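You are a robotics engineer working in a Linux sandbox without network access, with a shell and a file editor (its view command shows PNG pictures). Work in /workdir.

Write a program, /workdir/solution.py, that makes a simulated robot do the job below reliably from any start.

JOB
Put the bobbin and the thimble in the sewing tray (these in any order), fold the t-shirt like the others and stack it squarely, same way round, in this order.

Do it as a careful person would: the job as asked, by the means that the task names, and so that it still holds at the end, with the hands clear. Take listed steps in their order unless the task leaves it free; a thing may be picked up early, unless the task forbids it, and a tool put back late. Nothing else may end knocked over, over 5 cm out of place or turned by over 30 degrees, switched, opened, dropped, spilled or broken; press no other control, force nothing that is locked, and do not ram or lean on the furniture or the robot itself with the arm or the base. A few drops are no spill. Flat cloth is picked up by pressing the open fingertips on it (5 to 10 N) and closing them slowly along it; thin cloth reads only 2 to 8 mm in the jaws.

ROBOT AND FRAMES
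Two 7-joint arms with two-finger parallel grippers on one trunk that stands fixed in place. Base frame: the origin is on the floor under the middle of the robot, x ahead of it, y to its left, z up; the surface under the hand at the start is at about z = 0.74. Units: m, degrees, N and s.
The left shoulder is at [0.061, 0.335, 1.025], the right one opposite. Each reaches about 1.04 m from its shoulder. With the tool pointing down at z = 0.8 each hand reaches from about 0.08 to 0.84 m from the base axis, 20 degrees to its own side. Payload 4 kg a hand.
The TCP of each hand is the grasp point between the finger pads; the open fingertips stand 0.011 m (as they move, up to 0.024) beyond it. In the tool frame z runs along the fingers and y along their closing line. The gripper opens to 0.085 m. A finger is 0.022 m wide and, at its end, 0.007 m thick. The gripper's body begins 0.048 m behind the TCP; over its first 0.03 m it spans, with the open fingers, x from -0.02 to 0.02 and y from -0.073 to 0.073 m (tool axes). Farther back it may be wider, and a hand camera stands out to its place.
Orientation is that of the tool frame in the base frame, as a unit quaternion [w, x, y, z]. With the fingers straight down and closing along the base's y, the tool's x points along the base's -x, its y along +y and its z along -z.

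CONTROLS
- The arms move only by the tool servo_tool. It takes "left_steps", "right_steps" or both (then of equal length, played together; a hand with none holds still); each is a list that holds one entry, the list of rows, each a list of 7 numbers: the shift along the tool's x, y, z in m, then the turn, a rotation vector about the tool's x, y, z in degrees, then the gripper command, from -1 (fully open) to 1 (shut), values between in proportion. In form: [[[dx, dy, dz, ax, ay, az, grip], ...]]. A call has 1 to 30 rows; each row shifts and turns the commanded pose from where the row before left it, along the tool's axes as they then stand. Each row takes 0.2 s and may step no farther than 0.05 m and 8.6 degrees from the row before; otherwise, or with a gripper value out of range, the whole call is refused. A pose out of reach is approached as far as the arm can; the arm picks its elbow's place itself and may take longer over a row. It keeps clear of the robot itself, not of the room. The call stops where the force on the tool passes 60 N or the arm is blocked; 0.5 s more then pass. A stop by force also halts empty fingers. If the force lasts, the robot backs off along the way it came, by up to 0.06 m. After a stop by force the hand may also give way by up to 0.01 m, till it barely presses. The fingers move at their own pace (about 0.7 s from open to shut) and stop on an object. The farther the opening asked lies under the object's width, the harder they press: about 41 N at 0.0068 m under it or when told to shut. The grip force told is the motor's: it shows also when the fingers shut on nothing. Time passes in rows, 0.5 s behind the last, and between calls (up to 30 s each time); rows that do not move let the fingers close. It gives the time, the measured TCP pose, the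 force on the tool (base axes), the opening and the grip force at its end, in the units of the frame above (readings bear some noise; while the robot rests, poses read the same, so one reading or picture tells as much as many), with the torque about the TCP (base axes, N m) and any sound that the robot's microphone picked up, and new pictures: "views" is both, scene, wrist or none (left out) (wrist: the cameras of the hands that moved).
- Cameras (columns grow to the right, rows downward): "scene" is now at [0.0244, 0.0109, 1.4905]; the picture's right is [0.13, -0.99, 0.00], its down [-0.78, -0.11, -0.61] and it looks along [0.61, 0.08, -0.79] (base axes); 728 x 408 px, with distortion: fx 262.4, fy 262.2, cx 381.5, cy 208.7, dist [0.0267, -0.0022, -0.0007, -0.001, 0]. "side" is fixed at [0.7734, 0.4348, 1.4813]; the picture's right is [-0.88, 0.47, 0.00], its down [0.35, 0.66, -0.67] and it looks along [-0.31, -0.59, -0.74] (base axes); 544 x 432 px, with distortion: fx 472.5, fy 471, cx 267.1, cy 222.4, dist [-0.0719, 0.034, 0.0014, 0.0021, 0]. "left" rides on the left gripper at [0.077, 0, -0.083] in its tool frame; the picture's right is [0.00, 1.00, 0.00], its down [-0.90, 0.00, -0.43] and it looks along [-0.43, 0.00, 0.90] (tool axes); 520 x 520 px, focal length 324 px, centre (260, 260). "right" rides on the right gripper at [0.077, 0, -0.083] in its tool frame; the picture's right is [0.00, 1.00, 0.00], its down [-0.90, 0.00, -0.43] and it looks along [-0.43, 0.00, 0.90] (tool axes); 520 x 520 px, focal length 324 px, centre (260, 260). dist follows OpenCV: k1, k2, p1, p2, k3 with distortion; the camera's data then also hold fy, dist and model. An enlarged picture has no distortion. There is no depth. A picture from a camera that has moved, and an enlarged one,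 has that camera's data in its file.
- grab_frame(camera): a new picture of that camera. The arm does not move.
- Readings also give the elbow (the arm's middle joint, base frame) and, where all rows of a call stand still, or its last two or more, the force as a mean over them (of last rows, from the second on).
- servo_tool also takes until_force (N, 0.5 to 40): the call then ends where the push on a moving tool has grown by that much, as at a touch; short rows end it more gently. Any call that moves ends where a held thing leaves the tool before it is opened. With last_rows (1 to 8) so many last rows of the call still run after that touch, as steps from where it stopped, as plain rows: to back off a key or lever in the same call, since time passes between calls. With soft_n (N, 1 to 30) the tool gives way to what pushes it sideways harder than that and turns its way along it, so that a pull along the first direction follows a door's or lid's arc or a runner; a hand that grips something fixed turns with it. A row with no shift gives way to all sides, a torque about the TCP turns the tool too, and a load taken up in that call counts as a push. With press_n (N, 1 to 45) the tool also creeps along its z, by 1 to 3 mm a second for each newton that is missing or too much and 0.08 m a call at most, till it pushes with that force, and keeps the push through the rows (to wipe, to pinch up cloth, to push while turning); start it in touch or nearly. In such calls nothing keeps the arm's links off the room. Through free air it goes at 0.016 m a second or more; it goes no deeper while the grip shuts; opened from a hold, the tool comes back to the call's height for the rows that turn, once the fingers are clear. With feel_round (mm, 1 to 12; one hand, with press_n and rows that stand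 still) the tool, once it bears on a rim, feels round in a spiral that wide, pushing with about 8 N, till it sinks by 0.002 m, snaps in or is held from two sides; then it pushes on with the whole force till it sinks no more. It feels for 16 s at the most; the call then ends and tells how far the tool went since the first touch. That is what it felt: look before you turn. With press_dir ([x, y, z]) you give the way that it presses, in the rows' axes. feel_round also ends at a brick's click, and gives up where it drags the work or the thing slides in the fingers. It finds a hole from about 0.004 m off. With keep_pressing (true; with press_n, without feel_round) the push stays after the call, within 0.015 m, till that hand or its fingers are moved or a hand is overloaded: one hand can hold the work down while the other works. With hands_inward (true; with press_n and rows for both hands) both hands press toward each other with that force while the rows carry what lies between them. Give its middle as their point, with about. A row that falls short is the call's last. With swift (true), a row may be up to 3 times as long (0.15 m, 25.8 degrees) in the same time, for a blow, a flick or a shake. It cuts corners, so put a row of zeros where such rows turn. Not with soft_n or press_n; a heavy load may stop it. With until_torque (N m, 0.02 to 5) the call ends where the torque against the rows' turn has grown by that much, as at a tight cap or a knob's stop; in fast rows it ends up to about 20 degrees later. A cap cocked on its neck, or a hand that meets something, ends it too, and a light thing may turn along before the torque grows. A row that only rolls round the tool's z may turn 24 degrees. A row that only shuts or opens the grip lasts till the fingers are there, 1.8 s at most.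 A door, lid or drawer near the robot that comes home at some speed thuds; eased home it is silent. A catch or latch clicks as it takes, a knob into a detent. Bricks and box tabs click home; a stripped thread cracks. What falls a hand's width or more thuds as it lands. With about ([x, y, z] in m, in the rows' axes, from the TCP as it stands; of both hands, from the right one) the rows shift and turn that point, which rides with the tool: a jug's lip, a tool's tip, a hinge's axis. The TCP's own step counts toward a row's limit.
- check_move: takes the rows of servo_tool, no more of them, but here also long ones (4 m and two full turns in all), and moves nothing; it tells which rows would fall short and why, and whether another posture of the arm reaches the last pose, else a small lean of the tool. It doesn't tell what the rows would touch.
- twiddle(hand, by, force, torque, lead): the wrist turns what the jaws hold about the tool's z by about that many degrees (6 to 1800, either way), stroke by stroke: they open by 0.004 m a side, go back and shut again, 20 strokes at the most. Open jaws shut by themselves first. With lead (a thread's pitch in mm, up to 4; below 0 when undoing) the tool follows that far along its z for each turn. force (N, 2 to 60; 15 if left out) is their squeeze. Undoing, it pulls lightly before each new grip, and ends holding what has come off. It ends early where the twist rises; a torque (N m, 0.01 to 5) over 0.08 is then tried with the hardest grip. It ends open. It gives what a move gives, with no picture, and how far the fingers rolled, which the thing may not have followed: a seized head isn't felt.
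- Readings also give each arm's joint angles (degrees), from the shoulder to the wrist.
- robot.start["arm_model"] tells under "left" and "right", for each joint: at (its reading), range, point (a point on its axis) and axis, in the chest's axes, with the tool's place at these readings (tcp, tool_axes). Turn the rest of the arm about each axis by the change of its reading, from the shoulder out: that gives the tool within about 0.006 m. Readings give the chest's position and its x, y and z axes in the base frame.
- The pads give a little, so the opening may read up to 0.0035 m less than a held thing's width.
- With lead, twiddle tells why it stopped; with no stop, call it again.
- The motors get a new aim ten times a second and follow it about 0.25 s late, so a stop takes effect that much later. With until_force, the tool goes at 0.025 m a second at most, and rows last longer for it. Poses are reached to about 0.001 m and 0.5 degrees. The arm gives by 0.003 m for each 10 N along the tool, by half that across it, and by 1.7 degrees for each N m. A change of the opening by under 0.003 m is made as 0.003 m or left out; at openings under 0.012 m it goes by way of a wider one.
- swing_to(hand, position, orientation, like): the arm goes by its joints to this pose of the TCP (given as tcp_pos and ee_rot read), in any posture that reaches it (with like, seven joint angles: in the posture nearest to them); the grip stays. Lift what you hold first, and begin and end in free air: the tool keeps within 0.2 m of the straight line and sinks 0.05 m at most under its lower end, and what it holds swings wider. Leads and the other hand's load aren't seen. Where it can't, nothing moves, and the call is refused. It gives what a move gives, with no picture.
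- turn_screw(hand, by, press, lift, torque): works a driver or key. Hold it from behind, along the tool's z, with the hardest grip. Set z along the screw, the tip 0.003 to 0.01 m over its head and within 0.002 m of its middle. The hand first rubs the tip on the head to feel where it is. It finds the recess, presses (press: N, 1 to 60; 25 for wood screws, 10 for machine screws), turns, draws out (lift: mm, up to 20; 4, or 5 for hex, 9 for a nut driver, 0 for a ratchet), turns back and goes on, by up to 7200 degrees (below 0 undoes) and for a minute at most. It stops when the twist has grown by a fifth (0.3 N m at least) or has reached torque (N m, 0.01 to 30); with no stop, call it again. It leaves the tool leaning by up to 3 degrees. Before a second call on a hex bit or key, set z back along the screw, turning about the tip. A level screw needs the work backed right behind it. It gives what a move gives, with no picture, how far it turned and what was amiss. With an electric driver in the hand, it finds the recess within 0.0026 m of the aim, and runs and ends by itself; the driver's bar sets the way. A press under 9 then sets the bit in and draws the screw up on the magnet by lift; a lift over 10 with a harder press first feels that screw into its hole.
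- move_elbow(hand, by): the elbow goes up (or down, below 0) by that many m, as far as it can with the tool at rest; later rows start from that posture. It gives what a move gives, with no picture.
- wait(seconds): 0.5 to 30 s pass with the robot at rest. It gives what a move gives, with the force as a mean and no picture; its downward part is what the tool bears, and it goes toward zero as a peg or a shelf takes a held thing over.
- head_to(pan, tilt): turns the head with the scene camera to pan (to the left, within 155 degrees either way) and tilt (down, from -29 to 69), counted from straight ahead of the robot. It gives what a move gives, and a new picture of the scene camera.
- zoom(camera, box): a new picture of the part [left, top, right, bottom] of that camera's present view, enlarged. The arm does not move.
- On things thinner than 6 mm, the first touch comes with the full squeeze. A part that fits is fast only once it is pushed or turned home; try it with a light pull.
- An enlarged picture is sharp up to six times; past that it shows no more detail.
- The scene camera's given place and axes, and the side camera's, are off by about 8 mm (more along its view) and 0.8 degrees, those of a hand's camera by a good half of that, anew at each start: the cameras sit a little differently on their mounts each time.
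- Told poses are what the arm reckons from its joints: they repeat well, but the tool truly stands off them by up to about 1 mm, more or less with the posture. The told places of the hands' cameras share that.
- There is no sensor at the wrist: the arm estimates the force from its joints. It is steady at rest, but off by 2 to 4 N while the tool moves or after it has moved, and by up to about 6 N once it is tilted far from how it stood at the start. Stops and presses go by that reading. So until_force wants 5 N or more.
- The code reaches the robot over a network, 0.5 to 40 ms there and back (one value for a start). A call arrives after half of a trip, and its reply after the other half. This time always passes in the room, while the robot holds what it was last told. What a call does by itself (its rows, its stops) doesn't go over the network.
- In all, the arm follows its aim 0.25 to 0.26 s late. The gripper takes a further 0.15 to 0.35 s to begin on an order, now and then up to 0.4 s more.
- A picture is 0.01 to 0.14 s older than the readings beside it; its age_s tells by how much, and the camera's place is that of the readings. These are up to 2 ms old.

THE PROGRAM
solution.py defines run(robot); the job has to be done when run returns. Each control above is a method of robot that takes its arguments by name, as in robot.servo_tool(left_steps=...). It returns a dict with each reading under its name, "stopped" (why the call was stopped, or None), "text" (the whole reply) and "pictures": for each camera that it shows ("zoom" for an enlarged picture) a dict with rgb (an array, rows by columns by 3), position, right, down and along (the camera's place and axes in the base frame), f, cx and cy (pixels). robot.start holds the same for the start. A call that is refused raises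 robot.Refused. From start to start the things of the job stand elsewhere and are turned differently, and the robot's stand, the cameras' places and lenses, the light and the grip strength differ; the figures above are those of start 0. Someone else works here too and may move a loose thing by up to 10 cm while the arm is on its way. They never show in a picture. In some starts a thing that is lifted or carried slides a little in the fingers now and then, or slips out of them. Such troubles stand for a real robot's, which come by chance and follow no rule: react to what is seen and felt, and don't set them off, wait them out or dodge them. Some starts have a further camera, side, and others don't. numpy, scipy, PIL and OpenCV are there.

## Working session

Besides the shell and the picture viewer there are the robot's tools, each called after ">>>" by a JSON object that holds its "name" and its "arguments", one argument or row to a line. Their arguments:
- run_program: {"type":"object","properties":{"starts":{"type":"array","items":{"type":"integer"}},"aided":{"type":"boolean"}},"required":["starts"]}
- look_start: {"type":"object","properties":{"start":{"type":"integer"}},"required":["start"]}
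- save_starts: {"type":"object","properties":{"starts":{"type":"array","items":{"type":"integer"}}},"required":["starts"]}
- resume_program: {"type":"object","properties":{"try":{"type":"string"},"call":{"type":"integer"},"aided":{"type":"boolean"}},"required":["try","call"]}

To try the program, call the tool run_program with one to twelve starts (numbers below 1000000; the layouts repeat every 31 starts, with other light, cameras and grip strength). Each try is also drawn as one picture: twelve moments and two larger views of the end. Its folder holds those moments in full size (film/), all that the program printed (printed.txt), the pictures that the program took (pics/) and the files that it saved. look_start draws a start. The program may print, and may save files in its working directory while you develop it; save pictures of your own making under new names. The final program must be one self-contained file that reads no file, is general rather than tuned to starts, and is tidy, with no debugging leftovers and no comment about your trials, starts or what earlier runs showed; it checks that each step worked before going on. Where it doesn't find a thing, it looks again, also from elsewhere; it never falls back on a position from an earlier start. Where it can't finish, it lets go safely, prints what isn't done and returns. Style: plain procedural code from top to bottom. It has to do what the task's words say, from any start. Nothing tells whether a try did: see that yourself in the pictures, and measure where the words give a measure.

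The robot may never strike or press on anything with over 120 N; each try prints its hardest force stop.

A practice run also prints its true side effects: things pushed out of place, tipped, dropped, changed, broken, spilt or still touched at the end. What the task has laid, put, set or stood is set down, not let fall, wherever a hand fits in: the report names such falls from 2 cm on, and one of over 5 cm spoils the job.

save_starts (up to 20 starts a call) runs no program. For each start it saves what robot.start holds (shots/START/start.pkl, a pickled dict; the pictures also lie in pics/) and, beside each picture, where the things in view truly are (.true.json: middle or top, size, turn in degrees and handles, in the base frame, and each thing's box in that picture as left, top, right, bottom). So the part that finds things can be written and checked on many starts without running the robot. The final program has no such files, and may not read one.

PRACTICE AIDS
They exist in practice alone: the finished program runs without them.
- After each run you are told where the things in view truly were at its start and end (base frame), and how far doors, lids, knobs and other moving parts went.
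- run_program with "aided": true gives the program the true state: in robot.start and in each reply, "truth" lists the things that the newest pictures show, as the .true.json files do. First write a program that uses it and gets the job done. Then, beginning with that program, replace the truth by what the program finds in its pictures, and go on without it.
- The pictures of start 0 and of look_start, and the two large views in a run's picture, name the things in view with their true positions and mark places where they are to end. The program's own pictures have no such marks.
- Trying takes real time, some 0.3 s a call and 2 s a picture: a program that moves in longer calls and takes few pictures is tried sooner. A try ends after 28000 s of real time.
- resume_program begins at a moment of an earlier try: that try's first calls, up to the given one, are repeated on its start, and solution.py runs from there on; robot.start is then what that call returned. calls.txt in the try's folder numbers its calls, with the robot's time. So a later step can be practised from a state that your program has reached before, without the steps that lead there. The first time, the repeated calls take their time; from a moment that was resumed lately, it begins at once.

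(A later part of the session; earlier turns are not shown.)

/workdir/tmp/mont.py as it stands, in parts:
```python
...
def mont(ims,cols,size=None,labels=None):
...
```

```bash
cd /workdir && cat src/d_parts.py src/f_run.py dev/hooks.py dev/var.py; cat tmp/last.py tmp/off.py
```

```text
# ---------------------------------------------------------------- the bobbin and the thimble

# Each part's kind of pixel, the level at which its patch lies, its radius, and the fingertips' height for the grip.
PARTS = {"bobbin": ("pink", 0.026, 0.015, 0.009), "thimble": ("metal", 0.02, 0.01, 0.005)}


def find_part(views, name, near, within):
    """Where the part stands, or None."""
    kind, level, radius, _ = PARTS[name]
    cell = 0.001 if within < 0.2 else 0.002
    grid = grid_round(near, within, cell)
    off = norm(grid_round((0, 0), 0.03, cell))
    disc, ring = (off < 0.8 * radius).astype(np.float32), ((off > radius + 0.008) & (off < radius + 0.015)).astype(np.float32)
    scores, patches = [], []
    for view in views:
        patch = sample(view, kind, at_height(grid, level))
        patch[on_table(behind(view, grid, level, 0.0)) < (0.002 if kind == "metal" else -0.03)] = np.nan
        seen = cv2.filter2D(np.isfinite(patch).astype(np.float32), -1, disc / disc.sum()) > 0.8
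        patches.append(np.nan_to_num(patch))
        score = cv2.filter2D(patches[-1], -1, disc / disc.sum()) - 2 * cv2.filter2D(patches[-1], -1, ring / ring.sum())
        scores.append(np.where(seen, score, np.nan))
    score = np.nansum(scores, 0) / (np.isfinite(scores).sum(0) + 0.3)
    score[(on_table(grid, 0.03) < 0.03) | (clutter_gap(grid) < 0.03) | (box_gap(grid, state["pile"]) < 0)] = 0
    score -= 0.3 * np.maximum(norm(grid - state["middle"]) - 0.4, 0)
    trace("part", name, score.max(), grid[np.unravel_index(score.argmax(), score.shape)])  #D
    if score.max() < 0.2:
        return None
    place = grid[np.unravel_index(score.argmax(), score.shape)]
    for _ in range(3):
        weights = np.sum(patches, 0) * (norm(grid - place) < radius + 0.009)
        place = np.average(grid.reshape(-1, 2), 0, weights.ravel())
    return place


def search_part(robot, name, near):
    """Looks for the part at the given place and then all round it. Gives its place, or None, and the last views."""
    depth, length = heading(state["table"][0]), heading(state["table"][0] + 90)
    for aside, distance in ((0 * depth, 0.3), (-0.12 * depth, 0.42), (0.2 * length, 0.42), (-0.2 * length, 0.42), (0.2 * depth, 0.42)):
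        hand = min(HANDS, key=lambda h: norm(near + aside - shoulder(h)))
        views = look(robot, near + aside, distance, hand=hand)
        place = find_part(views, name, near + aside, 0.19 if distance < 0.4 else 0.35) if views else None
        if place is not None:
            break
    return place, views


def awkwardness(views, name, place):
    """For each yaw in steps of 15 degrees, how much is in the open fingers' way or points a corner at them."""
    kind, level, radius, _ = PARTS[name]
    yaws = np.arange(0, 180, 15)
    out = np.arange(radius + 0.012, 0.055, 0.003)
    feet = np.array([(a, b) for a in np.r_[out, -out] for b in np.arange(-0.014, 0.015, 0.004)])
    points = place + feet[:, :1] * heading(yaws + 90)[:, None] + feet[:, 1:] * heading(yaws)[:, None]
    busy = sum(agreed(views, other, at_height(points, 0.015)) for other in ("cloth", "blue", "pink", "metal"))
    corners = place + (radius + 0.002) * heading(yaws[:, None] + np.add.outer([0, 90, 180, 270], [-14, -7, 0, 7, 14]).ravel())
    return dict(zip(yaws, 30 * busy.mean(1) + 30 * agreed(views, kind, at_height(corners, level - 0.006)).mean(1) ** 2))


def plan_part(name, place, slot, views):
    """A way that takes the part at its place and sets it down at the slot in the tray."""
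    low = PARTS[name][3]
    costs, routes = awkwardness(views, name, place), []
    across = state["tray"][1]
    for hand in sorted(HANDS, key=lambda h: max(norm(place - shoulder(h)), norm(slot - shoulder(h)))):
        options = []
        for yaw in sorted(costs, key=lambda y: costs[y] + abs(wrap(y - middle_yaw(hand, place), 180)) / 90)[:2]:
            end = yaw + wrap(across - yaw, 180)
            upright = (8, 8, 3)
            options.append((costs[yaw], [
                key(place, 0.14, yaw, FIRM), key(place, 0.06, yaw, upright), key(place, low, yaw, upright),
                key(place, low + 0.04, yaw, upright), key(slot, low + 0.04, end, upright),
                key(slot, low + 0.002, end, upright), key(slot, 0.13, end, FIRM)]))
        routes.append(plan({hand: options}))
        if routes[-1][0] < 6:
            break
    return min(routes, key=lambda route: route[0])


def pick_and_place(robot, name, place, slot, views):
    """One try at putting the part into the tray. Gives where to look for the part next."""
    radius = PARTS[name][2]
    spots = set_out(robot, plan_part(name, place, slot, views))
    (hand, way), = spots.items()
    state["grip"][hand] = grip_for(0.085)
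    for _ in range(3):
        glide(robot, {hand: way[1:2]}, views="wrist")
        seen = find_part([view_of(state["now"], hand)], name, place, 0.04) if hand in state["now"]["pictures"] else None
        trace("hover", name, hand, place, seen)  #D
        if seen is None or norm(seen - place) > 0.02:
            glide(robot, {hand: way[:1]})
            return place
        shift, place = seen - place, seen
        way[:4, :2] += shift
        if norm(shift) < 0.005:
            break
    hold_still(robot, {hand: 2 * radius + 0.026})
    if not glide(robot, {hand: way[1:3]}, 0.02):
        hold_still(robot, {hand: 0})
    held = 1.4 * radius < opening(hand) < 2 * radius + 0.012
    trace("grip", name, opening(hand), held)  #D
    if held and not glide(robot, {hand: way[3:5]}, 0.03) and opening(hand) > radius:
        glide(robot, {hand: way[5:6]}, 0.005, until_force=6)
        trace("set", here(hand), state["now"]["stopped"])  #D
    place = here(hand)[:2]
    hold_still(robot, {hand: 2 * radius + 0.016})
    glide(robot, {hand: [raised(here(hand), 0.11)]})
    return place


def put_parts_in_tray(robot, survey_views):
    """Puts both parts into the tray and sees that they are there. Gives the names of those that are not."""
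    places = {name: find_part(survey_views, name, state["middle"], 0.6) for name in PARTS}
    left_out = []
    for name in PARTS:
        place, views = places[name], survey_views
        if place is None:
            place, views = search_part(robot, name, (state["middle"] + state["tray"][0]) / 2)
        for _ in range(8):
            if place is None or box_gap(place, state["tray"]) < -0.008:
                break
            centre, angle, size = state["tray"]
            slots = [centre + side * size[0] * 0.21 * heading(angle) for side in (1, -1)]
            inside = [p for other, p in places.items() if other != name and p is not None and box_gap(p, state["tray"]) < 0]
            slot = max(slots, key=lambda s: norm(s - inside[0]) if inside else -norm(s - place))
            place, views = search_part(robot, name, pick_and_place(robot, name, place, slot, views))
        places[name] = place
        if place is None or box_gap(place, state["tray"]) > -0.008:
            left_out.append(name)
    return left_out


# ---------------------------------------------------------------- the job

def run(robot):
    begin(robot)
    trace_begin(robot)  #D
    try:
        views = survey(robot)
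        state["heap"] = shirt_outline(views, state["middle"], 0.003).mean(0)
        left_out = put_parts_in_tray(robot, views)
        trace("left out", left_out)  #D
        if T("stop", 0): return  #D
        lie, outline = spread_shirt(robot)
        lie, outline = fold_sides(robot, lie, outline)
        stack(robot, lie, outline)
        trace_end(robot)  #D
        travel(robot, {})
    except GiveUp as reason:
        print("Not done:", reason)
        trace("GIVEUP", reason)  #D
    except Exception: trace(traceback.format_exc()); print("EXC")  #D
import time,os,sys,traceback,pickle
DRY=os.environ.get('DRY')
LOG=sys.stdout if DRY else open('log.txt','w')
np.set_printoptions(precision=3,suppress=True,linewidth=220)
VAR={258.6:0,305.5:1,298.8:2,258.7:3,296.9:4,303.3:5,278.3:6,256.9:7,318.1:8,301.4:9,298.1:10,248.9:11}
TUNE={}
def T(n,d): return TUNE.get(n,d)
def fmt(a):
    if isinstance(a,(float,np.floating)): return '%.4g'%a
    if isinstance(a,(list,tuple)): return '('+' '.join(fmt(x) for x in a)+')'
    return str(a).replace('\n','') if isinstance(a,np.ndarray) else str(a)
def trace(*a): print('%.0f'%state['now']['time'],*[fmt(x) for x in a],file=LOG,flush=True)
def thing(n,r=None):
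    for t in (r or state['now']).get('truth',[]):
        if t['name']==n: return t
def trace_begin(robot):
    state['robot']=robot;state['t0']=time.time();state['n']=0;f=robot.start['pictures']['scene']['f']
    TUNE.update(variant(VAR.get(f,int(round(f*10))),f in VAR));trace('TUNE',TUNE)
def topview(v,c,r=0.26,res=0.001,h=0.006,marks=(),angle=0):
    g=grid_round((0,0),r,res)[::-1,::-1];g=c+g[...,:1]*heading(angle)+g[...,1:]*heading(angle+90)
    im=np.zeros(g.shape[:2]+(3,),np.uint8)
    for w in v[::-1]:
        p=project(w,at_height(g,h)).astype(np.float32);ok=np.isfinite(sample(w,'bright',at_height(g,h)))
        im[ok]=cv2.remap(w['rgb'][...,::-1].copy(),p[...,0],p[...,1],cv2.INTER_LINEAR)[ok]
    for pts,col in marks:
        pts=np.atleast_2d(pts)
        for q in pts:
            x,y=(q-c)@heading(angle),(q-c)@heading(angle+90);cv2.circle(im,(int(round((r-y)/res)),int(round((r-x)/res))),0 if len(pts)>30 else 3,col,-1)
    return im
def dev_relief(views,c,r,res,angle=0,top=0.11):
    g=grid_round((0,0),r,res)[::-1,::-1];g=c+g[...,:1]*heading(angle)+g[...,1:]*heading(angle+90);L=np.arange(-0.002,top,0.002);S=[]
    for v in views:
        b=np.log(v['rgb'].astype(np.float32).sum(2)+20);v['fine']=np.where(np.isfinite(v['bright']),cv2.GaussianBlur(b,(0,0),0.8)-cv2.GaussianBlur(b,(0,0),4),np.nan).astype(np.float32)
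    B=lambda x:cv2.GaussianBlur(x,(0,0),0.005/res)
    for l in L:
        p=[np.nan_to_num(sample(v,'fine',at_height(g,l))) for v in views]
        S.append(cv2.GaussianBlur(np.mean([B(a*b)/np.sqrt(B(a*a)*B(b*b)+1e-10) for a,b in itertools.combinations(p,2)],0),(0,0),1.5))
    return ndimage.median_filter(L[np.argmax(S,0)],5)
def heat(H,size): return cv2.resize(cv2.applyColorMap((np.clip(H/0.05,0,1)*255).astype(np.uint8),cv2.COLORMAP_TURBO),(size,size),interpolation=cv2.INTER_NEAREST)
def trace_survey(views):
    trace('mount',[np.r_[m[:3]*1000,np.degrees(m[3:])].round(1) for m in state['mount'].values()],'table',state['table'],[-o for n,o in state['walls']],'tray',state['tray'],'pile',state['pile'],'rest',[r[0] for r in state['rest'].values()])
    if DRY: return
    pickle.dump(({k:v for k,v in state.items() if k not in('robot','clutter','now')},[{k:v[k] for k in('camera','position')} for v in views]),open('state.pkl','wb'))
    g,h=state['heights'];a=topview(views[::-1][2:]+views[-2:],state['middle'],0.8,0.003,0);cv2.imwrite('map.jpg',np.hstack([a,heat(h[::-1,::-1]/6,len(a))]))
def trace_top(tag,views,outline,marks,*more):
    t=thing('baby t-shirt');trace(tag,*more,'top',t and t['top_z'])
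    if DRY: return
    c=(outline.max(0)+outline.min(0))/2;r=0.14 if tag=='heap' else 0.24;state['n']+=1
    a=topview(views,c,r,r/240,marks=[(outline[::2],(255,0,0)),(np.array(marks),(0,0,255))])
    cv2.imwrite('%s_%d.jpg'%(tag,state['n']),a);cv2.imwrite('%sH_%d.jpg'%(tag,state['n']),heat(dev_relief(views,c,r,0.0015,top=0.07),len(a)))
def trace_route(tag,route,bites=None):
    trace('route',tag,route[0],route[3],'real %.0f'%(time.time()-state['t0']),bites and [bites[h][route[3][h]][1] for h in bites])
    for h,k in route[1].items(): trace('   ',h,' '.join('(%.0f,%.0f,%.0f)'%tuple(x[3:]) for x in k))
def trace_side(tag,lie):
    if DRY: return
    robot=state['robot'];c=(here('left')[:3]+here('right')[:3])/2-[0,0,0.17]
    for cam in('side','scene'):
        if cam not in robot.start['pictures']: continue
        v=view_of(robot.start,cam);u=project(v,c);h=0.24*v['lens'][0,0]/norm(c-v['position']);H,W=v['rgb'].shape[:2];h=min(h,H/2-1);u=np.clip(u,[h,h],[W-h,H-h])
        cv2.imwrite('%s_%s.jpg'%(tag,cam),robot.zoom(camera=cam,box=[int(u[0]-h),int(u[1]-h),int(u[0]+h),int(u[1]+h)])['pictures']['zoom']['rgb'][...,::-1])
def trace_end(robot):
    c,a,size=state['pile'];vs=[]
    for d in(a+90,a-90,a): vs+=look(robot,c,0.36,None,14*heading(d))
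    ob=look(robot,c,0.3,None,-48*heading(state['table'][0]+70))
    t=thing('baby t-shirt');trace('END',t and {k:t[k] for k in t if k!='box'},'real %.0f'%(time.time()-state['t0']))
    if DRY: return
    box=along_edges(np.array([c+i*size[0]/2*heading(a)+j*size[1]/2*heading(a+90) for i,j in((1,1),(-1,1),(-1,-1),(1,-1))]),0.004)
    im=topview(vs[::-1],c,0.14,0.28/480,0.06,[(box,(255,0,0))],a);cv2.imwrite('end.jpg',im);cv2.imwrite('endH.jpg',heat(dev_relief(vs,c,0.14,0.0012,a)-0.04,len(im)))
    if ob: cv2.imwrite('endO.jpg',ob[0]['rgb'][0:400,60:460,::-1])
def variant(v,known):
    t={}
    t.update([{'lean0':8},{'slide':0.014},{'slide':0.014,'w0':0.024,'deep0':0.0},{}][v%4])
    t.update([{},{'tilt':0.0,'phi':0,'drag':0.085},{'phi':0,'tilt':1.0,'drag':0.05}][v//4%3])
    return t
import sys; sys.path.insert(0,'/workdir/tmp')
from mont import *
import glob
# last.py run pattern cols size [index]
idx=int(sys.argv[5]) if len(sys.argv)>5 else -1
runs=sorted(glob.glob(f'/workdir/runs/{sys.argv[1]}_*'),key=lambda r:int(r.split('start')[-1]))
ims=[];lab=[];sz=int(sys.argv[4])
for r in runs:
  for pat in sys.argv[2].split(','):
    fs=sorted(glob.glob(f'{r}/{pat}.png')+glob.glob(f'{r}/{pat}.jpg'))
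    if not fs: 
        ims.append(np.zeros((8,8,3),np.uint8));lab.append('');continue
    im=cv2.imread(fs[max(idx,-len(fs))]);h,w=im.shape[:2];k=sz/max(h,w)
    ims.append(cv2.resize(im,(int(round(w*k)),int(round(h*k))),interpolation=cv2.INTER_AREA));lab.append(r.split('start')[-1]+' '+os.path.basename(fs[max(idx,-len(fs))])[:-4])
H=max(i.shape[0] for i in ims);W=max(i.shape[1] for i in ims)
ims=[cv2.copyMakeBorder(i,0,H-i.shape[0],0,W-i.shape[1],0) for i in ims]
cv2.imwrite('/workdir/tmp/a.png',mont(ims,int(sys.argv[3]),None,lab))
import sys,os;sys.path.insert(0,'/workdir/tmp');os.environ['DRY']='1'
import kin,glob,json
from mont import mont
exec(open('/workdir/solution.py').read())
class R: pass
def setup(run):
    state.clear();n=int(run.split('start')[-1]);r=R()
    r.start=kin.load(n if os.path.exists(f'/workdir/shots/{n}') else n%31);begin(r)
    p=glob.glob(f'/workdir/runs/{run}/state.pkl')
    if p: state.update(pickle.load(open(p[0],'rb'))[0])
def V(run,name):
    cam=name.split('_')[1];far=[0,-60,0,20,0,0,0]
    return view_of({'pictures':{cam:kin.pic(run,name)},'left_joint angles':far,'right_joint angles':far},cam)
def names(run,cams=('left','right')): return [n for n in sorted(os.path.basename(f)[:-4] for f in glob.glob(f'/workdir/runs/{run}/pics/*.png')) if n.split('_')[1] in cams and not n.startswith('000')]
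```

```bash
cd /workdir && ls runs | tail -14; for s in 55 179 334; do echo == $s; ls runs/020_start$s; cut -c1-260 runs/020_start$s/log.txt | tail -42; done
```

```text
019_start7
019_start9
020_start117
020_start148
020_start179
020_start210
020_start24
020_start241
020_start272
020_start303
020_start334
020_start365
020_start55
020_start86
== 55
calls.txt
end.jpg
endH.jpg
endO.jpg
film
film.png
flatH_2.jpg
flat_2.jpg
hang_scene.jpg
hang_side.jpg
heapH_1.jpg
heap_1.jpg
held_scene.jpg
held_side.jpg
log.txt
map.jpg
pics
printed.txt
side-1H_3.jpg
side-1_3.jpg
side1H_4.jpg
side1_4.jpg
solution.py
state.pkl
82 grip bobbin 0.0295 True
86 set [  0.509   0.089   0.753 179.885   0.229   0.114] stopped in row 8 (left hand): the force on the tool changed by as much as was asked; the commanded pose now lies on the row's line, as far along as the tool got
93 part bobbin 0.6439 [0.51  0.089]
97 part thimble 0.6819 [ 0.275 -0.131]
97 hover thimble left [ 0.276 -0.132] [ 0.276 -0.133]
101 grip thimble 0.0183 True
106 set [  0.456   0.09    0.749 180.344  -0.001   0.344] stopped in row 8 (left hand): the force on the tool changed by as much as was asked; the commanded pose now lies on the row's line, as far along as the tool got
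113 part thimble 0.7617 [0.455 0.092]
113 left out ()
113 lies (0.003337 [ 0.51  -0.312] 99.78 0.03051 0.05379)
128 heap (80.38 60.2 58.32 43.01 41.74 38.67 38.45) top 0.81
128 route lay 1.523 {'left': 0, 'right': 0} real 187 None
128     left (-4,-0,-0) (-4,0,-0) (-4,0,-0) (-4,0,-0) (19,1,-1) (42,4,-0) (42,20,-8) (41,16,-6) (42,2,1) (42,-0,1) (43,-0,0) (43,-0,0) (43,-0,0)
128     right (-238,0,-0) (-238,0,-0) (-238,0,-0) (-238,0,-0) (-215,1,0) (-192,5,2) (-193,22,5) (-192,17,4) (-192,3,1) (-192,0,0) (-192,-0,0) (-192,-0,0) (-192,-0,0)
154 pinch left [ 0.521 -0.081  0.744 -3.551  0.107 -0.233] 0.0015 25.5
158 pinch right [   0.475   -0.236    0.743 -238.154    0.1     -0.056] 0 21.3
163 pinch right [   0.478   -0.234    0.742 -238.054   -0.056   -0.1  ] 0.0015 25.7
167 carry None (0.0015 0.0015)
174 carry None (0.0015 0.0015)
195 flat (([ 0.508 -0.323] 93.49) 0.008058 0.03061) top 0.759
195 route side 2.612 {'left': 1, 'right': 0} real 596 (-135.9 180.2)
195     left (134,-0,-0) (134,-0,0) (134,0,0) (134,0,-0) (134,0,-0) (134,-17,-2) (134,-33,-5) (134,-33,-12) (134,-30,-14) (134,-28,-15)
195     right (-270,0,0) (-270,0,0) (-270,0,0) (-270,-0,0) (-270,-0,-0) (-270,-18,-1) (-270,-36,-2) (-270,-45,-3) (-270,-46,-3) (-270,-38,-2)
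216 pinch left [  0.292  -0.11    0.742 133.994   0.09    0.211] 0.0025 26.1
220 pinch right [   0.396   -0.321    0.742 -269.838    0.487   -0.486] 0.0025 26.1
224 carry None (0.0019 0.0025)
252 side-1 (([ 0.506 -0.321] 92.61) 0.006062 [[-0.068 -0.069 -0.074 -0.076 -0.078 -0.081 -0.081] [ 0.116  0.117  0.119  0.12   0.167  0.193  0.143]]) top 0.774
252 route side 8.571 {'left': 0, 'right': 0} real 753 (-21.65 -82.15)
252     left (69,4,-4) (71,-3,-10) (69,1,-3) (69,2,-2) (69,4,-2) (69,18,2) (69,36,4) (68,46,3) (68,45,2) (65,45,4)
252     right (-171,0,1) (-172,0,1) (-172,0,1) (-172,0,0) (-172,1,-0) (-172,20,-1) (-174,18,-4) (-173,17,-2) (-175,18,-6) (-181,26,-7)
252 tight travel -0.03387 ((left [33. 66.  1. 26. -2. 82. 79.]) (right [-4. 39. -0. 77. -1. 64. 13.]))
268 pinch left [ 0.673 -0.073  0.743 71.049 -2.429 -9.627] 0.0019 25.9
271 pinch right [   0.607   -0.311    0.742 -171.739    0.792    0.172] 0.0025 25.8
275 carry None (0.0019 0.0025)
298 side1 (([ 0.524 -0.319] 95.86) 0.006345 [[-0.094 -0.094 -0.093 -0.089 -0.084 -0.08  -0.072] [ 0.049  0.057  0.064  0.066  0.065  0.07   0.073]]) top 0.788
298 route stack 30.7 {'left': 0, 'right': 0} real 887 (91.59 91.59)
298     left (183,-2,4) (182,-2,-0) (187,-8,9) (186,-28,-16) (188,-21,-13) (180,6,-15) (208,19,-23) (239,25,-31) (265,37,-37) (271,32,-35) (278,14,-30) (278,13,-34) (284,12,-45) (277,20,-38) (272,29,-29)
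298     right (-170,6,-1) (-169,1,3) (-164,10,3) (-180,-8,0) (-193,-6,2) (-196,12,10) (-161,3,11) (-123,-2,-1) (-89,7,-7) (-89,2,-8) (-91,-2,-12) (-88,-15,-10) (-84,-13,-10) (-84,-10,-8) (-85,1,-7)
318 pinch left [  0.549  -0.015   0.745 181.604  -1.828  -0.369] 0.0015 25.3
324 pinch right [   0.432   -0.017    0.745 -180.46    -8.376   -0.081] 0.0037 25.6
330 carry stopped in row 28 (left hand): the held thing left the tool; the commanded pose is now the measured one (0 0.0031)
361 END {'name': 'baby t-shirt', 'centre': [0.701, -0.458, 0.791], 'corners': [[0.653, -0.383, 0.789], [0.65, -0.511, 0.78], [0.765, -0.534, 0.754], [0.739, -0.374, 0.762]], 'top_z': 0.849, 'own_corners': [[0.677, -0.402, 0.783], [0.739, -0.469, 0.741], [0.715
== 179
calls.txt
end.jpg
endH.jpg
endO.jpg
film
film.png
flatH_2.jpg
flat_2.jpg
hang_scene.jpg
hang_side.jpg
heapH_1.jpg
heap_1.jpg
held_scene.jpg
held_side.jpg
log.txt
map.jpg
pics
printed.txt
side-1H_3.jpg
side-1_3.jpg
side1H_4.jpg
side1_4.jpg
solution.py
state.pkl
85 grip bobbin 0.0294 True
89 set [  0.509   0.089   0.753 178.854   0.226  -0.346] stopped in row 8 (left hand): the force on the tool changed by as much as was asked; the commanded pose now lies on the row's line, as far along as the tool got
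96 part bobbin 0.6558 [0.51  0.089]
100 part thimble 0.6709 [ 0.275 -0.131]
100 hover thimble left [ 0.277 -0.134] [ 0.277 -0.133]
104 grip thimble 0.0189 True
109 set [  0.455   0.09    0.749 178.625  -0.232  -0.226] stopped in row 8 (left hand): the force on the tool changed by as much as was asked; the commanded pose now lies on the row's line, as far along as the tool got
116 part thimble 0.7517 [0.454 0.092]
116 left out ()
116 lies (0.01 [ 0.526 -0.316] 104.8 0.03005 0.02599)
131 heap (81.32 62.62 55.41 44.24 38.92 37.93 35.04) top 0.81
131 route lay 5.471 {'left': 0, 'right': 0} real 184 None
131     left (179,1,0) (179,1,-0) (179,0,-0) (179,-0,-1) (204,-0,-3) (230,5,-7) (230,25,-17) (229,21,-13) (230,3,-3) (230,0,-0) (230,-0,-0) (230,-0,-0) (230,-0,-0)
131     right (-237,1,-1) (-237,0,-1) (-237,-0,0) (-237,-1,1) (-210,-0,1) (-176,3,0) (-163,41,-2) (-176,33,2) (-184,-13,-2) (-185,-3,-0) (-186,-1,0) (-186,-0,0) (-186,-0,0)
158 pinch left [  0.524  -0.08    0.743 178.854   0.915  -0.124] 0.0019 43.7
162 pinch right [   0.477   -0.236    0.743 -237.129   -0.413    1.399] 0 34.4
167 pinch right [   0.478   -0.234    0.743 -237.129   -0.577    1.097] 0.0016 43.9
172 carry None (0.0016 0.0013)
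179 carry None (0.0016 0.0013)
201 flat (([ 0.537 -0.314] 105.8) 0.007951 0.02978) top 0.757
201 route side 1.038 {'left': 0, 'right': 0} real 584 (157.7 189.6)
201     left (68,0,0) (68,0,0) (68,0,-0) (68,0,-0) (68,0,-0) (68,-17,-5) (68,-34,-10) (68,-40,-14) (68,-38,-16) (67,-35,-17)
201     right (-260,0,0) (-260,0,0) (-260,0,0) (-260,-0,0) (-260,0,-0) (-260,-17,-5) (-260,-35,-10) (-260,-43,-12) (-260,-41,-12) (-260,-34,-12)
227 pinch left [ 0.29  -0.135  0.742 67.571  0.414 -0.413] 0.0032 43.7
232 pinch right [   0.417   -0.33     0.743 -260.345    0.249   -0.06 ] 0.0032 43.6
235 carry None (0.0029 0.0032)
260 side-1 (([ 0.538 -0.313] 101.8) 0.004575 [[-0.072 -0.075 -0.077 -0.079 -0.081 -0.083 -0.082] [ 0.121  0.118  0.118  0.119  0.167  0.194  0.141]]) top 0.762
260 route side 6.968 {'left': 0, 'right': 1} real 748 (-17.74 18.18)
260     left (72,1,-1) (72,-0,-0) (72,0,-0) (72,0,-0) (72,0,-0) (72,18,4) (72,35,8) (72,44,9) (72,43,9) (72,32,13)
260     right (-72,-0,0) (-72,-0,0) (-72,-0,0) (-72,-0,0) (-72,0,1) (-72,19,6) (-71,20,10) (-70,19,15) (-73,19,12) (-78,28,-8)
260 tight travel -0.03595 ((left [32. 66.  2. 26. -1. 86. 77.]) (right [  1.  45.   1.  65.  -1.  70. 109.]))
273 pinch left [ 0.665 -0.038  0.743 72.181  0.16  -0.025] 0.0019 43.6
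277 pinch right [  0.644  -0.277   0.743 -71.768  -0.093   0.067] 0.0032 43.9
280 carry None (0.0019 0.0032)
300 side1 (([ 0.539 -0.313] 102) 0.008989 [[-0.072 -0.073 -0.073 -0.073 -0.073 -0.077 -0.075] [ 0.068  0.072  0.075  0.077  0.075  0.075  0.075]]) top 0.774
300 route stack 37.62 {'left': 0, 'right': 0} real 871 (103 103)
300     left (196,2,15) (193,-3,-1) (200,-9,0) (191,-21,8) (184,-34,-25) (173,-17,-38) (214,13,-28) (245,23,-32) (272,38,-37) (276,32,-36) (279,16,-29) (278,15,-33) (283,12,-45) (278,21,-38) (273,29,-30)
300     right (-150,2,11) (-156,-6,1) (-152,7,-6) (-158,-2,-1) (-160,-10,-25) (-184,-5,0) (-154,-8,-2) (-121,-2,-4) (-89,7,-8) (-90,0,-10) (-92,-5,-12) (-87,-13,-10) (-85,-13,-10) (-85,-11,-8) (-84,2,-8)
320 pinch left [  0.527  -0.003   0.745 192.984  -3.199  -1.287] 0.0016 44.1
325 pinch right [   0.418   -0.021    0.746 -157.852   -1.915   -0.959] 0.0032 44.2
331 carry None (0.0006 0.0032)
364 END {'name': 'baby t-shirt', 'centre': [0.734, -0.426, 0.773], 'corners': [[0.664, -0.505, 0.773], [0.74, -0.522, 0.747], [0.81, -0.357, 0.748], [0.68, -0.329, 0.774]], 'top_z': 0.828, 'own_corners': [[0.68, -0.329, 0.774], [0.711, -0.512, 0.742], [0.731, 
== 334
calls.txt
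end.jpg
endH.jpg
endO.jpg
film
film.png
flatH_2.jpg
flat_2.jpg
hang_scene.jpg
hang_side.jpg
heapH_1.jpg
heap_1.jpg
held_scene.jpg
held_side.jpg
log.txt
map.jpg
pics
printed.txt
side-1H_3.jpg
side-1_3.jpg
side1H_4.jpg
side1_4.jpg
solution.py
state.pkl
93 part bobbin 0.6575 [0.509 0.088]
98 part thimble 0.5998 [ 0.275 -0.133]
98 hover thimble left [ 0.277 -0.131] [ 0.275 -0.133]
102 grip thimble 0.0188 True
107 set [  0.454   0.089   0.749 180.      0.229  -0.115] stopped in row 8 (left hand): the force on the tool changed by as much as was asked; the commanded pose now lies on the row's line, as far along as the tool got
114 part thimble 0.7587 [0.455 0.09 ]
114 left out ()
114 lies (0.1138 [ 0.511 -0.317] 99.85 0.02732 0.03492)
130 heap (80.52 67.59 58.05 39.04 38.23 37.53 37.08) top 0.81
130 route lay 2.148 {'left': 0, 'right': 0} real 153 None
130     left (-1,0,0) (-1,0,-0) (-1,-0,-0) (-0,-0,-0) (23,-0,-1) (47,3,-3) (48,25,-16) (46,22,-13) (45,-7,9) (45,-2,2) (45,-0,0) (45,-0,0) (45,-0,0)
130     right (-237,0,-0) (-237,0,-0) (-237,0,-0) (-237,-0,0) (-214,1,-0) (-191,3,0) (-191,14,1) (-191,9,1) (-191,2,0) (-191,1,0) (-191,0,-0) (-191,0,-0) (-191,0,-0)
156 pinch left [ 0.524 -0.08   0.743 -1.031  0.458 -0.004] 0.002 41
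159 pinch right [   0.478   -0.234    0.742 -237.331    0.375    0.447] 0.0016 40.9
164 carry None (0.002 0.0016)
171 carry None (0.002 0.0016)
192 flat (([ 0.506 -0.324] 94.42) 0.006629 0.03203) top 0.761
192 route side 2.302 {'left': 1, 'right': 0} real 379 (-137.5 189.3)
192     left (133,-0,-0) (133,-0,0) (133,0,-0) (133,0,-0) (133,0,-0) (133,-17,-2) (133,-33,-5) (133,-34,-13) (133,-31,-14) (130,-28,-13)
192     right (-261,0,0) (-261,0,0) (-261,0,0) (-261,-0,0) (-261,-0,-0) (-261,-18,-1) (-261,-36,-3) (-261,-45,-3) (-261,-46,-4) (-261,-38,-3)
212 pinch left [  0.292  -0.118   0.742 132.971   0.466  -0.078] 0.0036 40.5
216 pinch right [   0.4     -0.318    0.742 -260.345    0.485    0.041] 0.0024 41.3
220 carry None (0.0036 0.0024)
244 side-1 (([ 0.497 -0.32 ] 91.55) 0.005921 [[-0.052 -0.058 -0.063 -0.071 -0.073 -0.076 -0.078] [ 0.114  0.12   0.122  0.122  0.168  0.193  0.137]]) top 0.769
244 route side 10.05 {'left': 1, 'right': 1} real 528 (56.15 -0.1638)
244     left (146,3,-2) (146,1,-1) (146,1,-1) (146,1,-1) (147,3,-2) (147,26,-6) (146,36,-4) (146,45,1) (146,45,1) (146,45,1)
244     right (-271,-0,-1) (-271,-0,-1) (-270,-0,-1) (-270,-0,-1) (-269,-2,-4) (-269,12,-12) (-267,23,-22) (-273,18,-14) (-272,18,-10) (-274,28,-7)
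244 tight travel -0.01773 ((left [33. 66.  2. 26. -1. 84.  1.]) (right [ -2.  38.   1.  78.   1.  63. -89.]))
267 pinch left [  0.668  -0.063   0.742 146.031   1.358  -0.655] 0.0028 40.6
272 pinch right [   0.601   -0.31     0.743 -270.       0.243   -0.891] 0.0032 41
276 carry None (0.0028 0.0028)
305 side1 (([ 0.513 -0.317] 96.63) 0.00824 [[-0.073 -0.073 -0.072 -0.072 -0.07  -0.068 -0.067] [ 0.04   0.051  0.065  0.07   0.07   0.073  0.075]]) top 0.78
305 route stack 36.68 {'left': 0, 'right': 0} real 694 (94.84 94.84)
305     left (186,-4,2) (185,-3,-0) (193,-11,0) (206,-32,-7) (204,-32,-23) (174,1,-22) (206,17,-24) (241,24,-31) (267,37,-37) (271,32,-35) (275,11,-28) (278,14,-33) (284,12,-45) (280,20,-38) (278,28,-29)
305     right (-167,4,-4) (-167,3,-2) (-165,8,-7) (-173,-8,-1) (-187,-9,-12) (-206,-13,12) (-161,-4,5) (-122,-2,-3) (-86,7,-8) (-88,-0,-8) (-93,-9,-11) (-87,-13,-9) (-84,-13,-10) (-85,-10,-8) (-84,2,-7)
326 pinch left [  0.535  -0.009   0.747 184.929  -2.733  -0.462] 0.0008 41
332 pinch left [  0.537  -0.011   0.744 185.387  -2.627  -0.238] 0.0028 40.7
341 pinch right [   0.421   -0.015    0.745 -173.335   -7.859   -1.147] 0.004 14
347 carry None (0.0028 0.0036)
354 carry None (0.0028 0.0036)
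357 tight travel -0.02431 ((left [-20.   5.  -0. 101.   0.  73.   0.]) (right [-17.  25.  -2.  82.  -6.  65.   9.]))
385 END {'name': 'baby t-shirt', 'centre': [0.644, -0.424, 0.797], 'corners': [[0.575, -0.359, 0.787], [0.57, -0.492, 0.793], [0.722, -0.483, 0.782], [0.704, -0.341, 0.806]], 'top_z': 0.837, 'own_corners': [[0.721, -0.416, 0.793], [0.712, -0.448, 0.79], [0.611
```

```bash
cd /workdir && cat tmp/mont.py; python3 - <<'E'
import sys; sys.path.insert(0,'tmp')
from mont import *
import glob
ims=[];lab=[]
for s in (179,334,86):
    for p in ('flat_2','side-1_3','side1_4','side1H_4'):
        f=f'runs/020_start{s}/{p}.jpg'
        ims.append(cv2.resize(cv2.imread(f),(440,440)));lab.append(f'{s} {p}')
cv2.imwrite('tmp/a.png',mont(ims,4,None,lab))
E
```

```text
import cv2,numpy as np,sys,os
def mont(ims,cols,size=None,labels=None):
    out=[]
    for i,im in enumerate(ims):
        if size: im=cv2.resize(im,size,interpolation=cv2.INTER_AREA)
        im=im.copy()
        if im.ndim==2: im=cv2.cvtColor(im,cv2.COLOR_GRAY2BGR)
        if labels is not None:
            cv2.putText(im,str(labels[i]),(4,18),0,0.6,(0,0,0),3);cv2.putText(im,str(labels[i]),(4,18),0,0.6,(255,255,255),1)
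        out.append(im)
    while len(out)%cols: out.append(np.zeros_like(out[0]))
    return np.vstack([np.hstack(out[i:i+cols]) for i in range(0,len(out),cols)])
```

View /workdir/tmp/a.png

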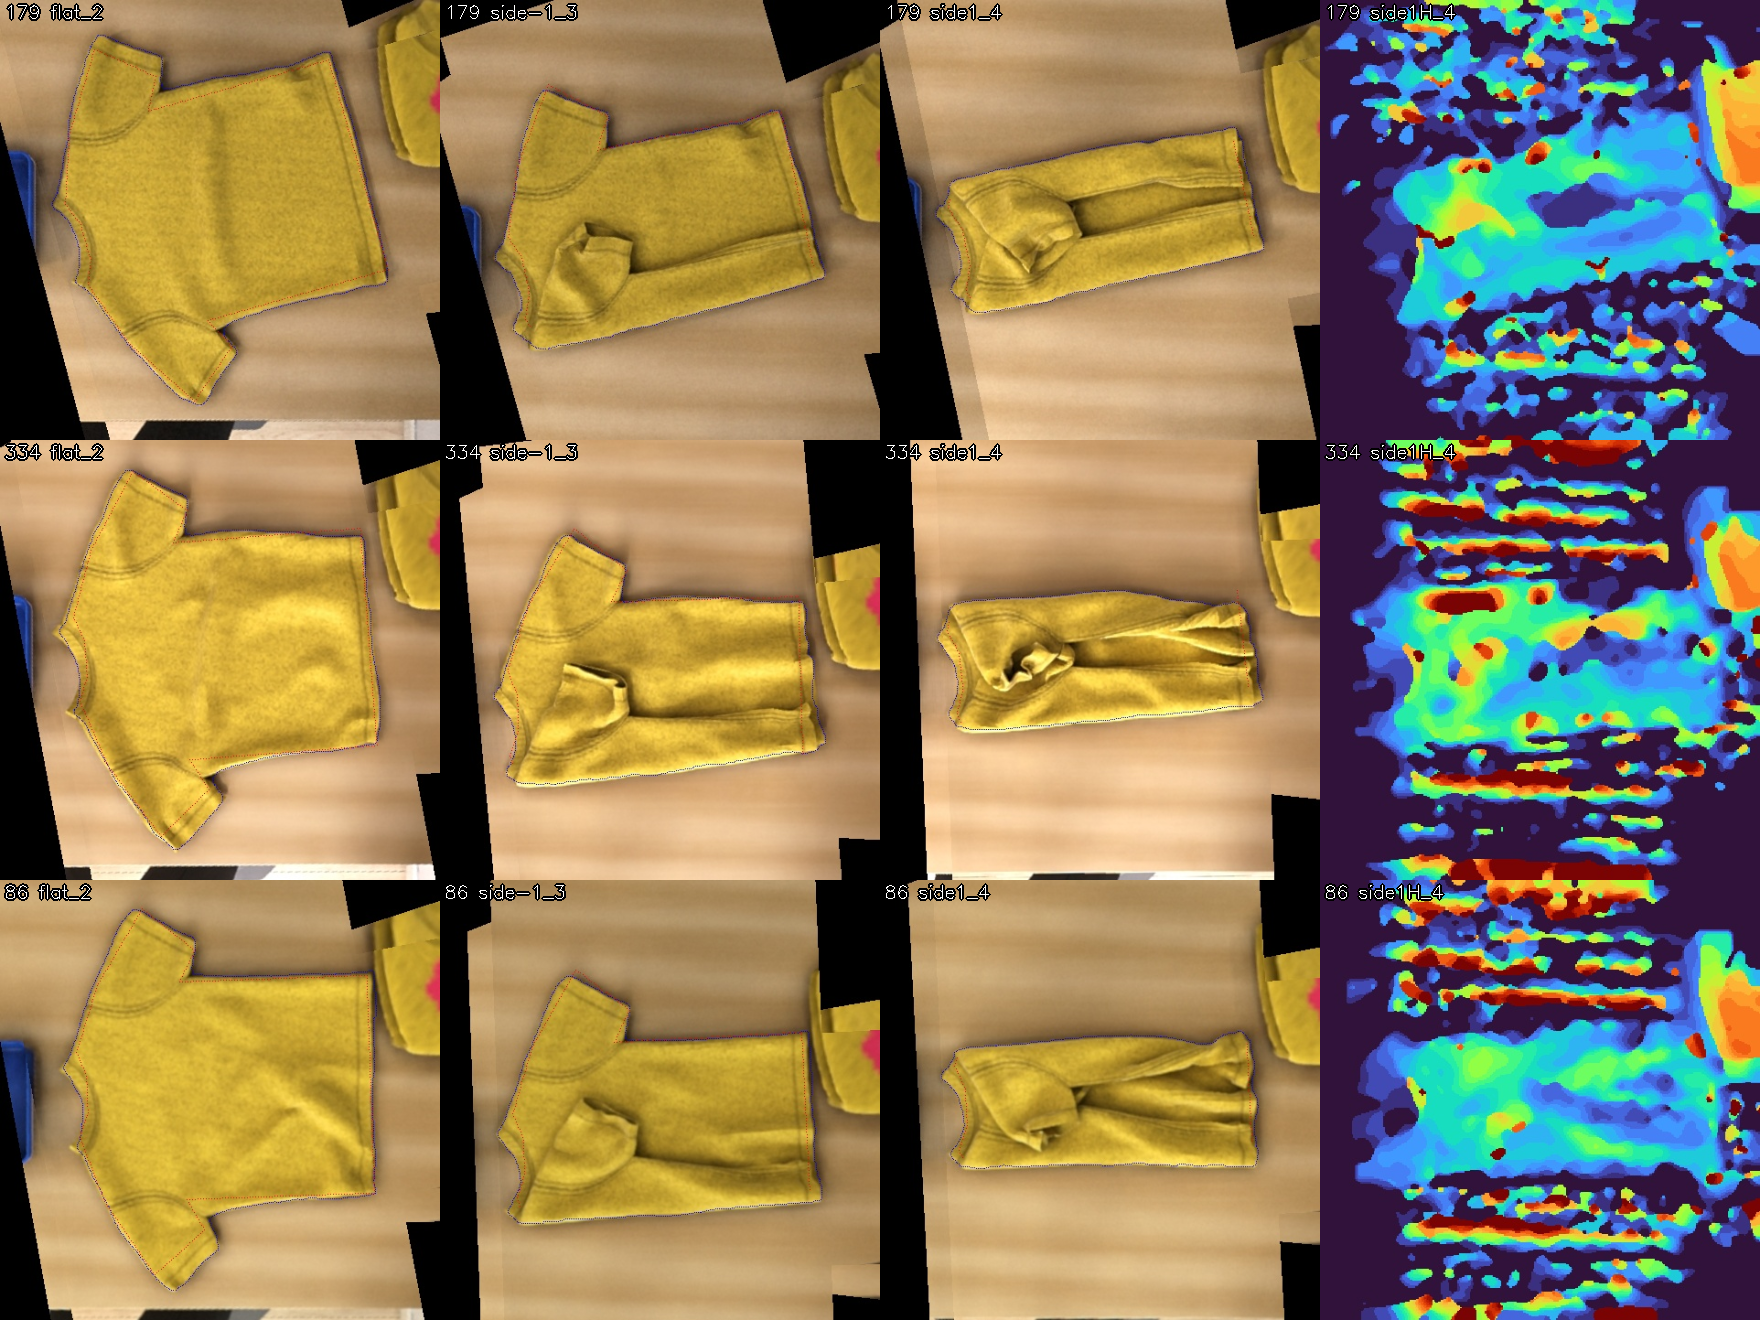

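View /workdir/runs/020_start334/film.png

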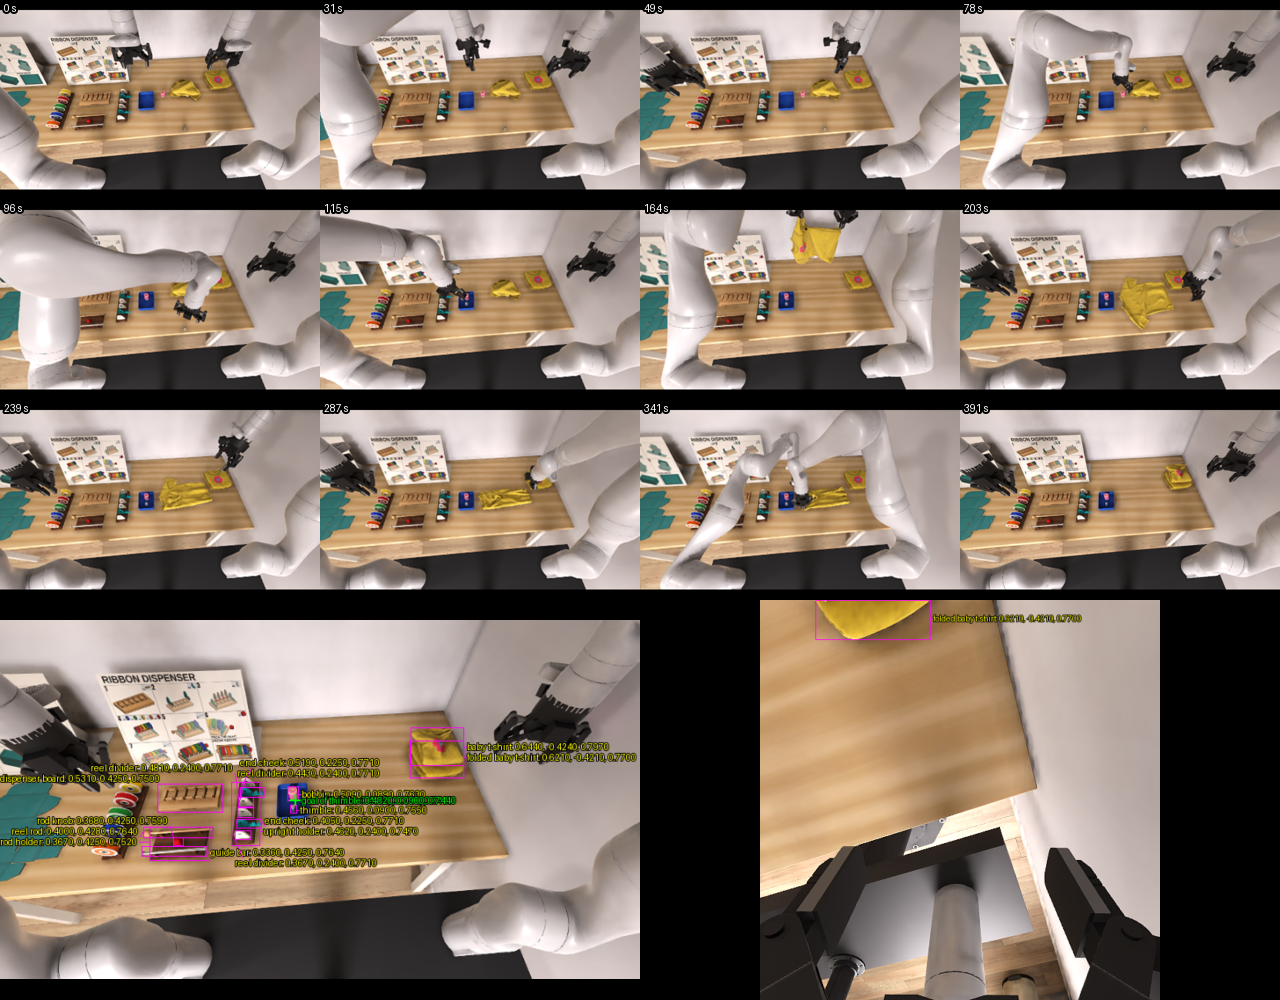

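```bash
cd /workdir && ls dev; ls runs | tr '\n' ' ' | cut -c1-3000; echo; wc -l dev/e4.py; grep -n "^def \|^#" dev/e4.py
```

```text
e1.py
e2.py
e3.py
e3a.py
e4.py
e5.py
hooks.py
k1.py
lib0.py
lib1.py
lib2.py
var.py
x0.py
003_start14 004_start0 005_start0 006_start1 007_start1 008_start1 009_start1 010_start11 010_start17 010_start19 010_start3 012_start117 012_start148 012_start179 012_start210 012_start24 012_start241 012_start272 012_start303 012_start55 012_start86 013_start24 014_start117 014_start179 014_start210 014_start24 014_start241 014_start272 014_start303 014_start55 014_start86 015_start117 015_start148 015_start179 015_start210 015_start24 015_start272 015_start55 015_start86 016_start117 016_start148 016_start179 016_start210 016_start24 016_start241 016_start55 016_start86 017_start117 017_start148 017_start179 017_start210 017_start24 017_start241 017_start55 017_start86 018_start117 018_start148 018_start179 018_start24 018_start55 018_start86 019_start0 019_start1 019_start11 019_start13 019_start2 019_start24 019_start3 019_start4 019_start5 019_start55 019_start7 019_start9 020_start117 020_start148 020_start179 020_start210 020_start24 020_start241 020_start272 020_start303 020_start334 020_start365 020_start55 020_start86 

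82 dev/e4.py
2:def take_two(P,Y):
8:def do_two(robot,K,Q,w,force=7):
12:def side_fold(robot,c,a,o,sg,ts,th,hk,t1,z1,w=0.022,add=0.01):
24:def strip(c,a):
29:def cross(robot,c,a,s0,s1,z1,t=0.058,w=0.026,t1=35):
40:def carry(robot,c,a,s0,t,dyaw,w,force,L,pile,pa,kind):
59:def experiment(robot):
```

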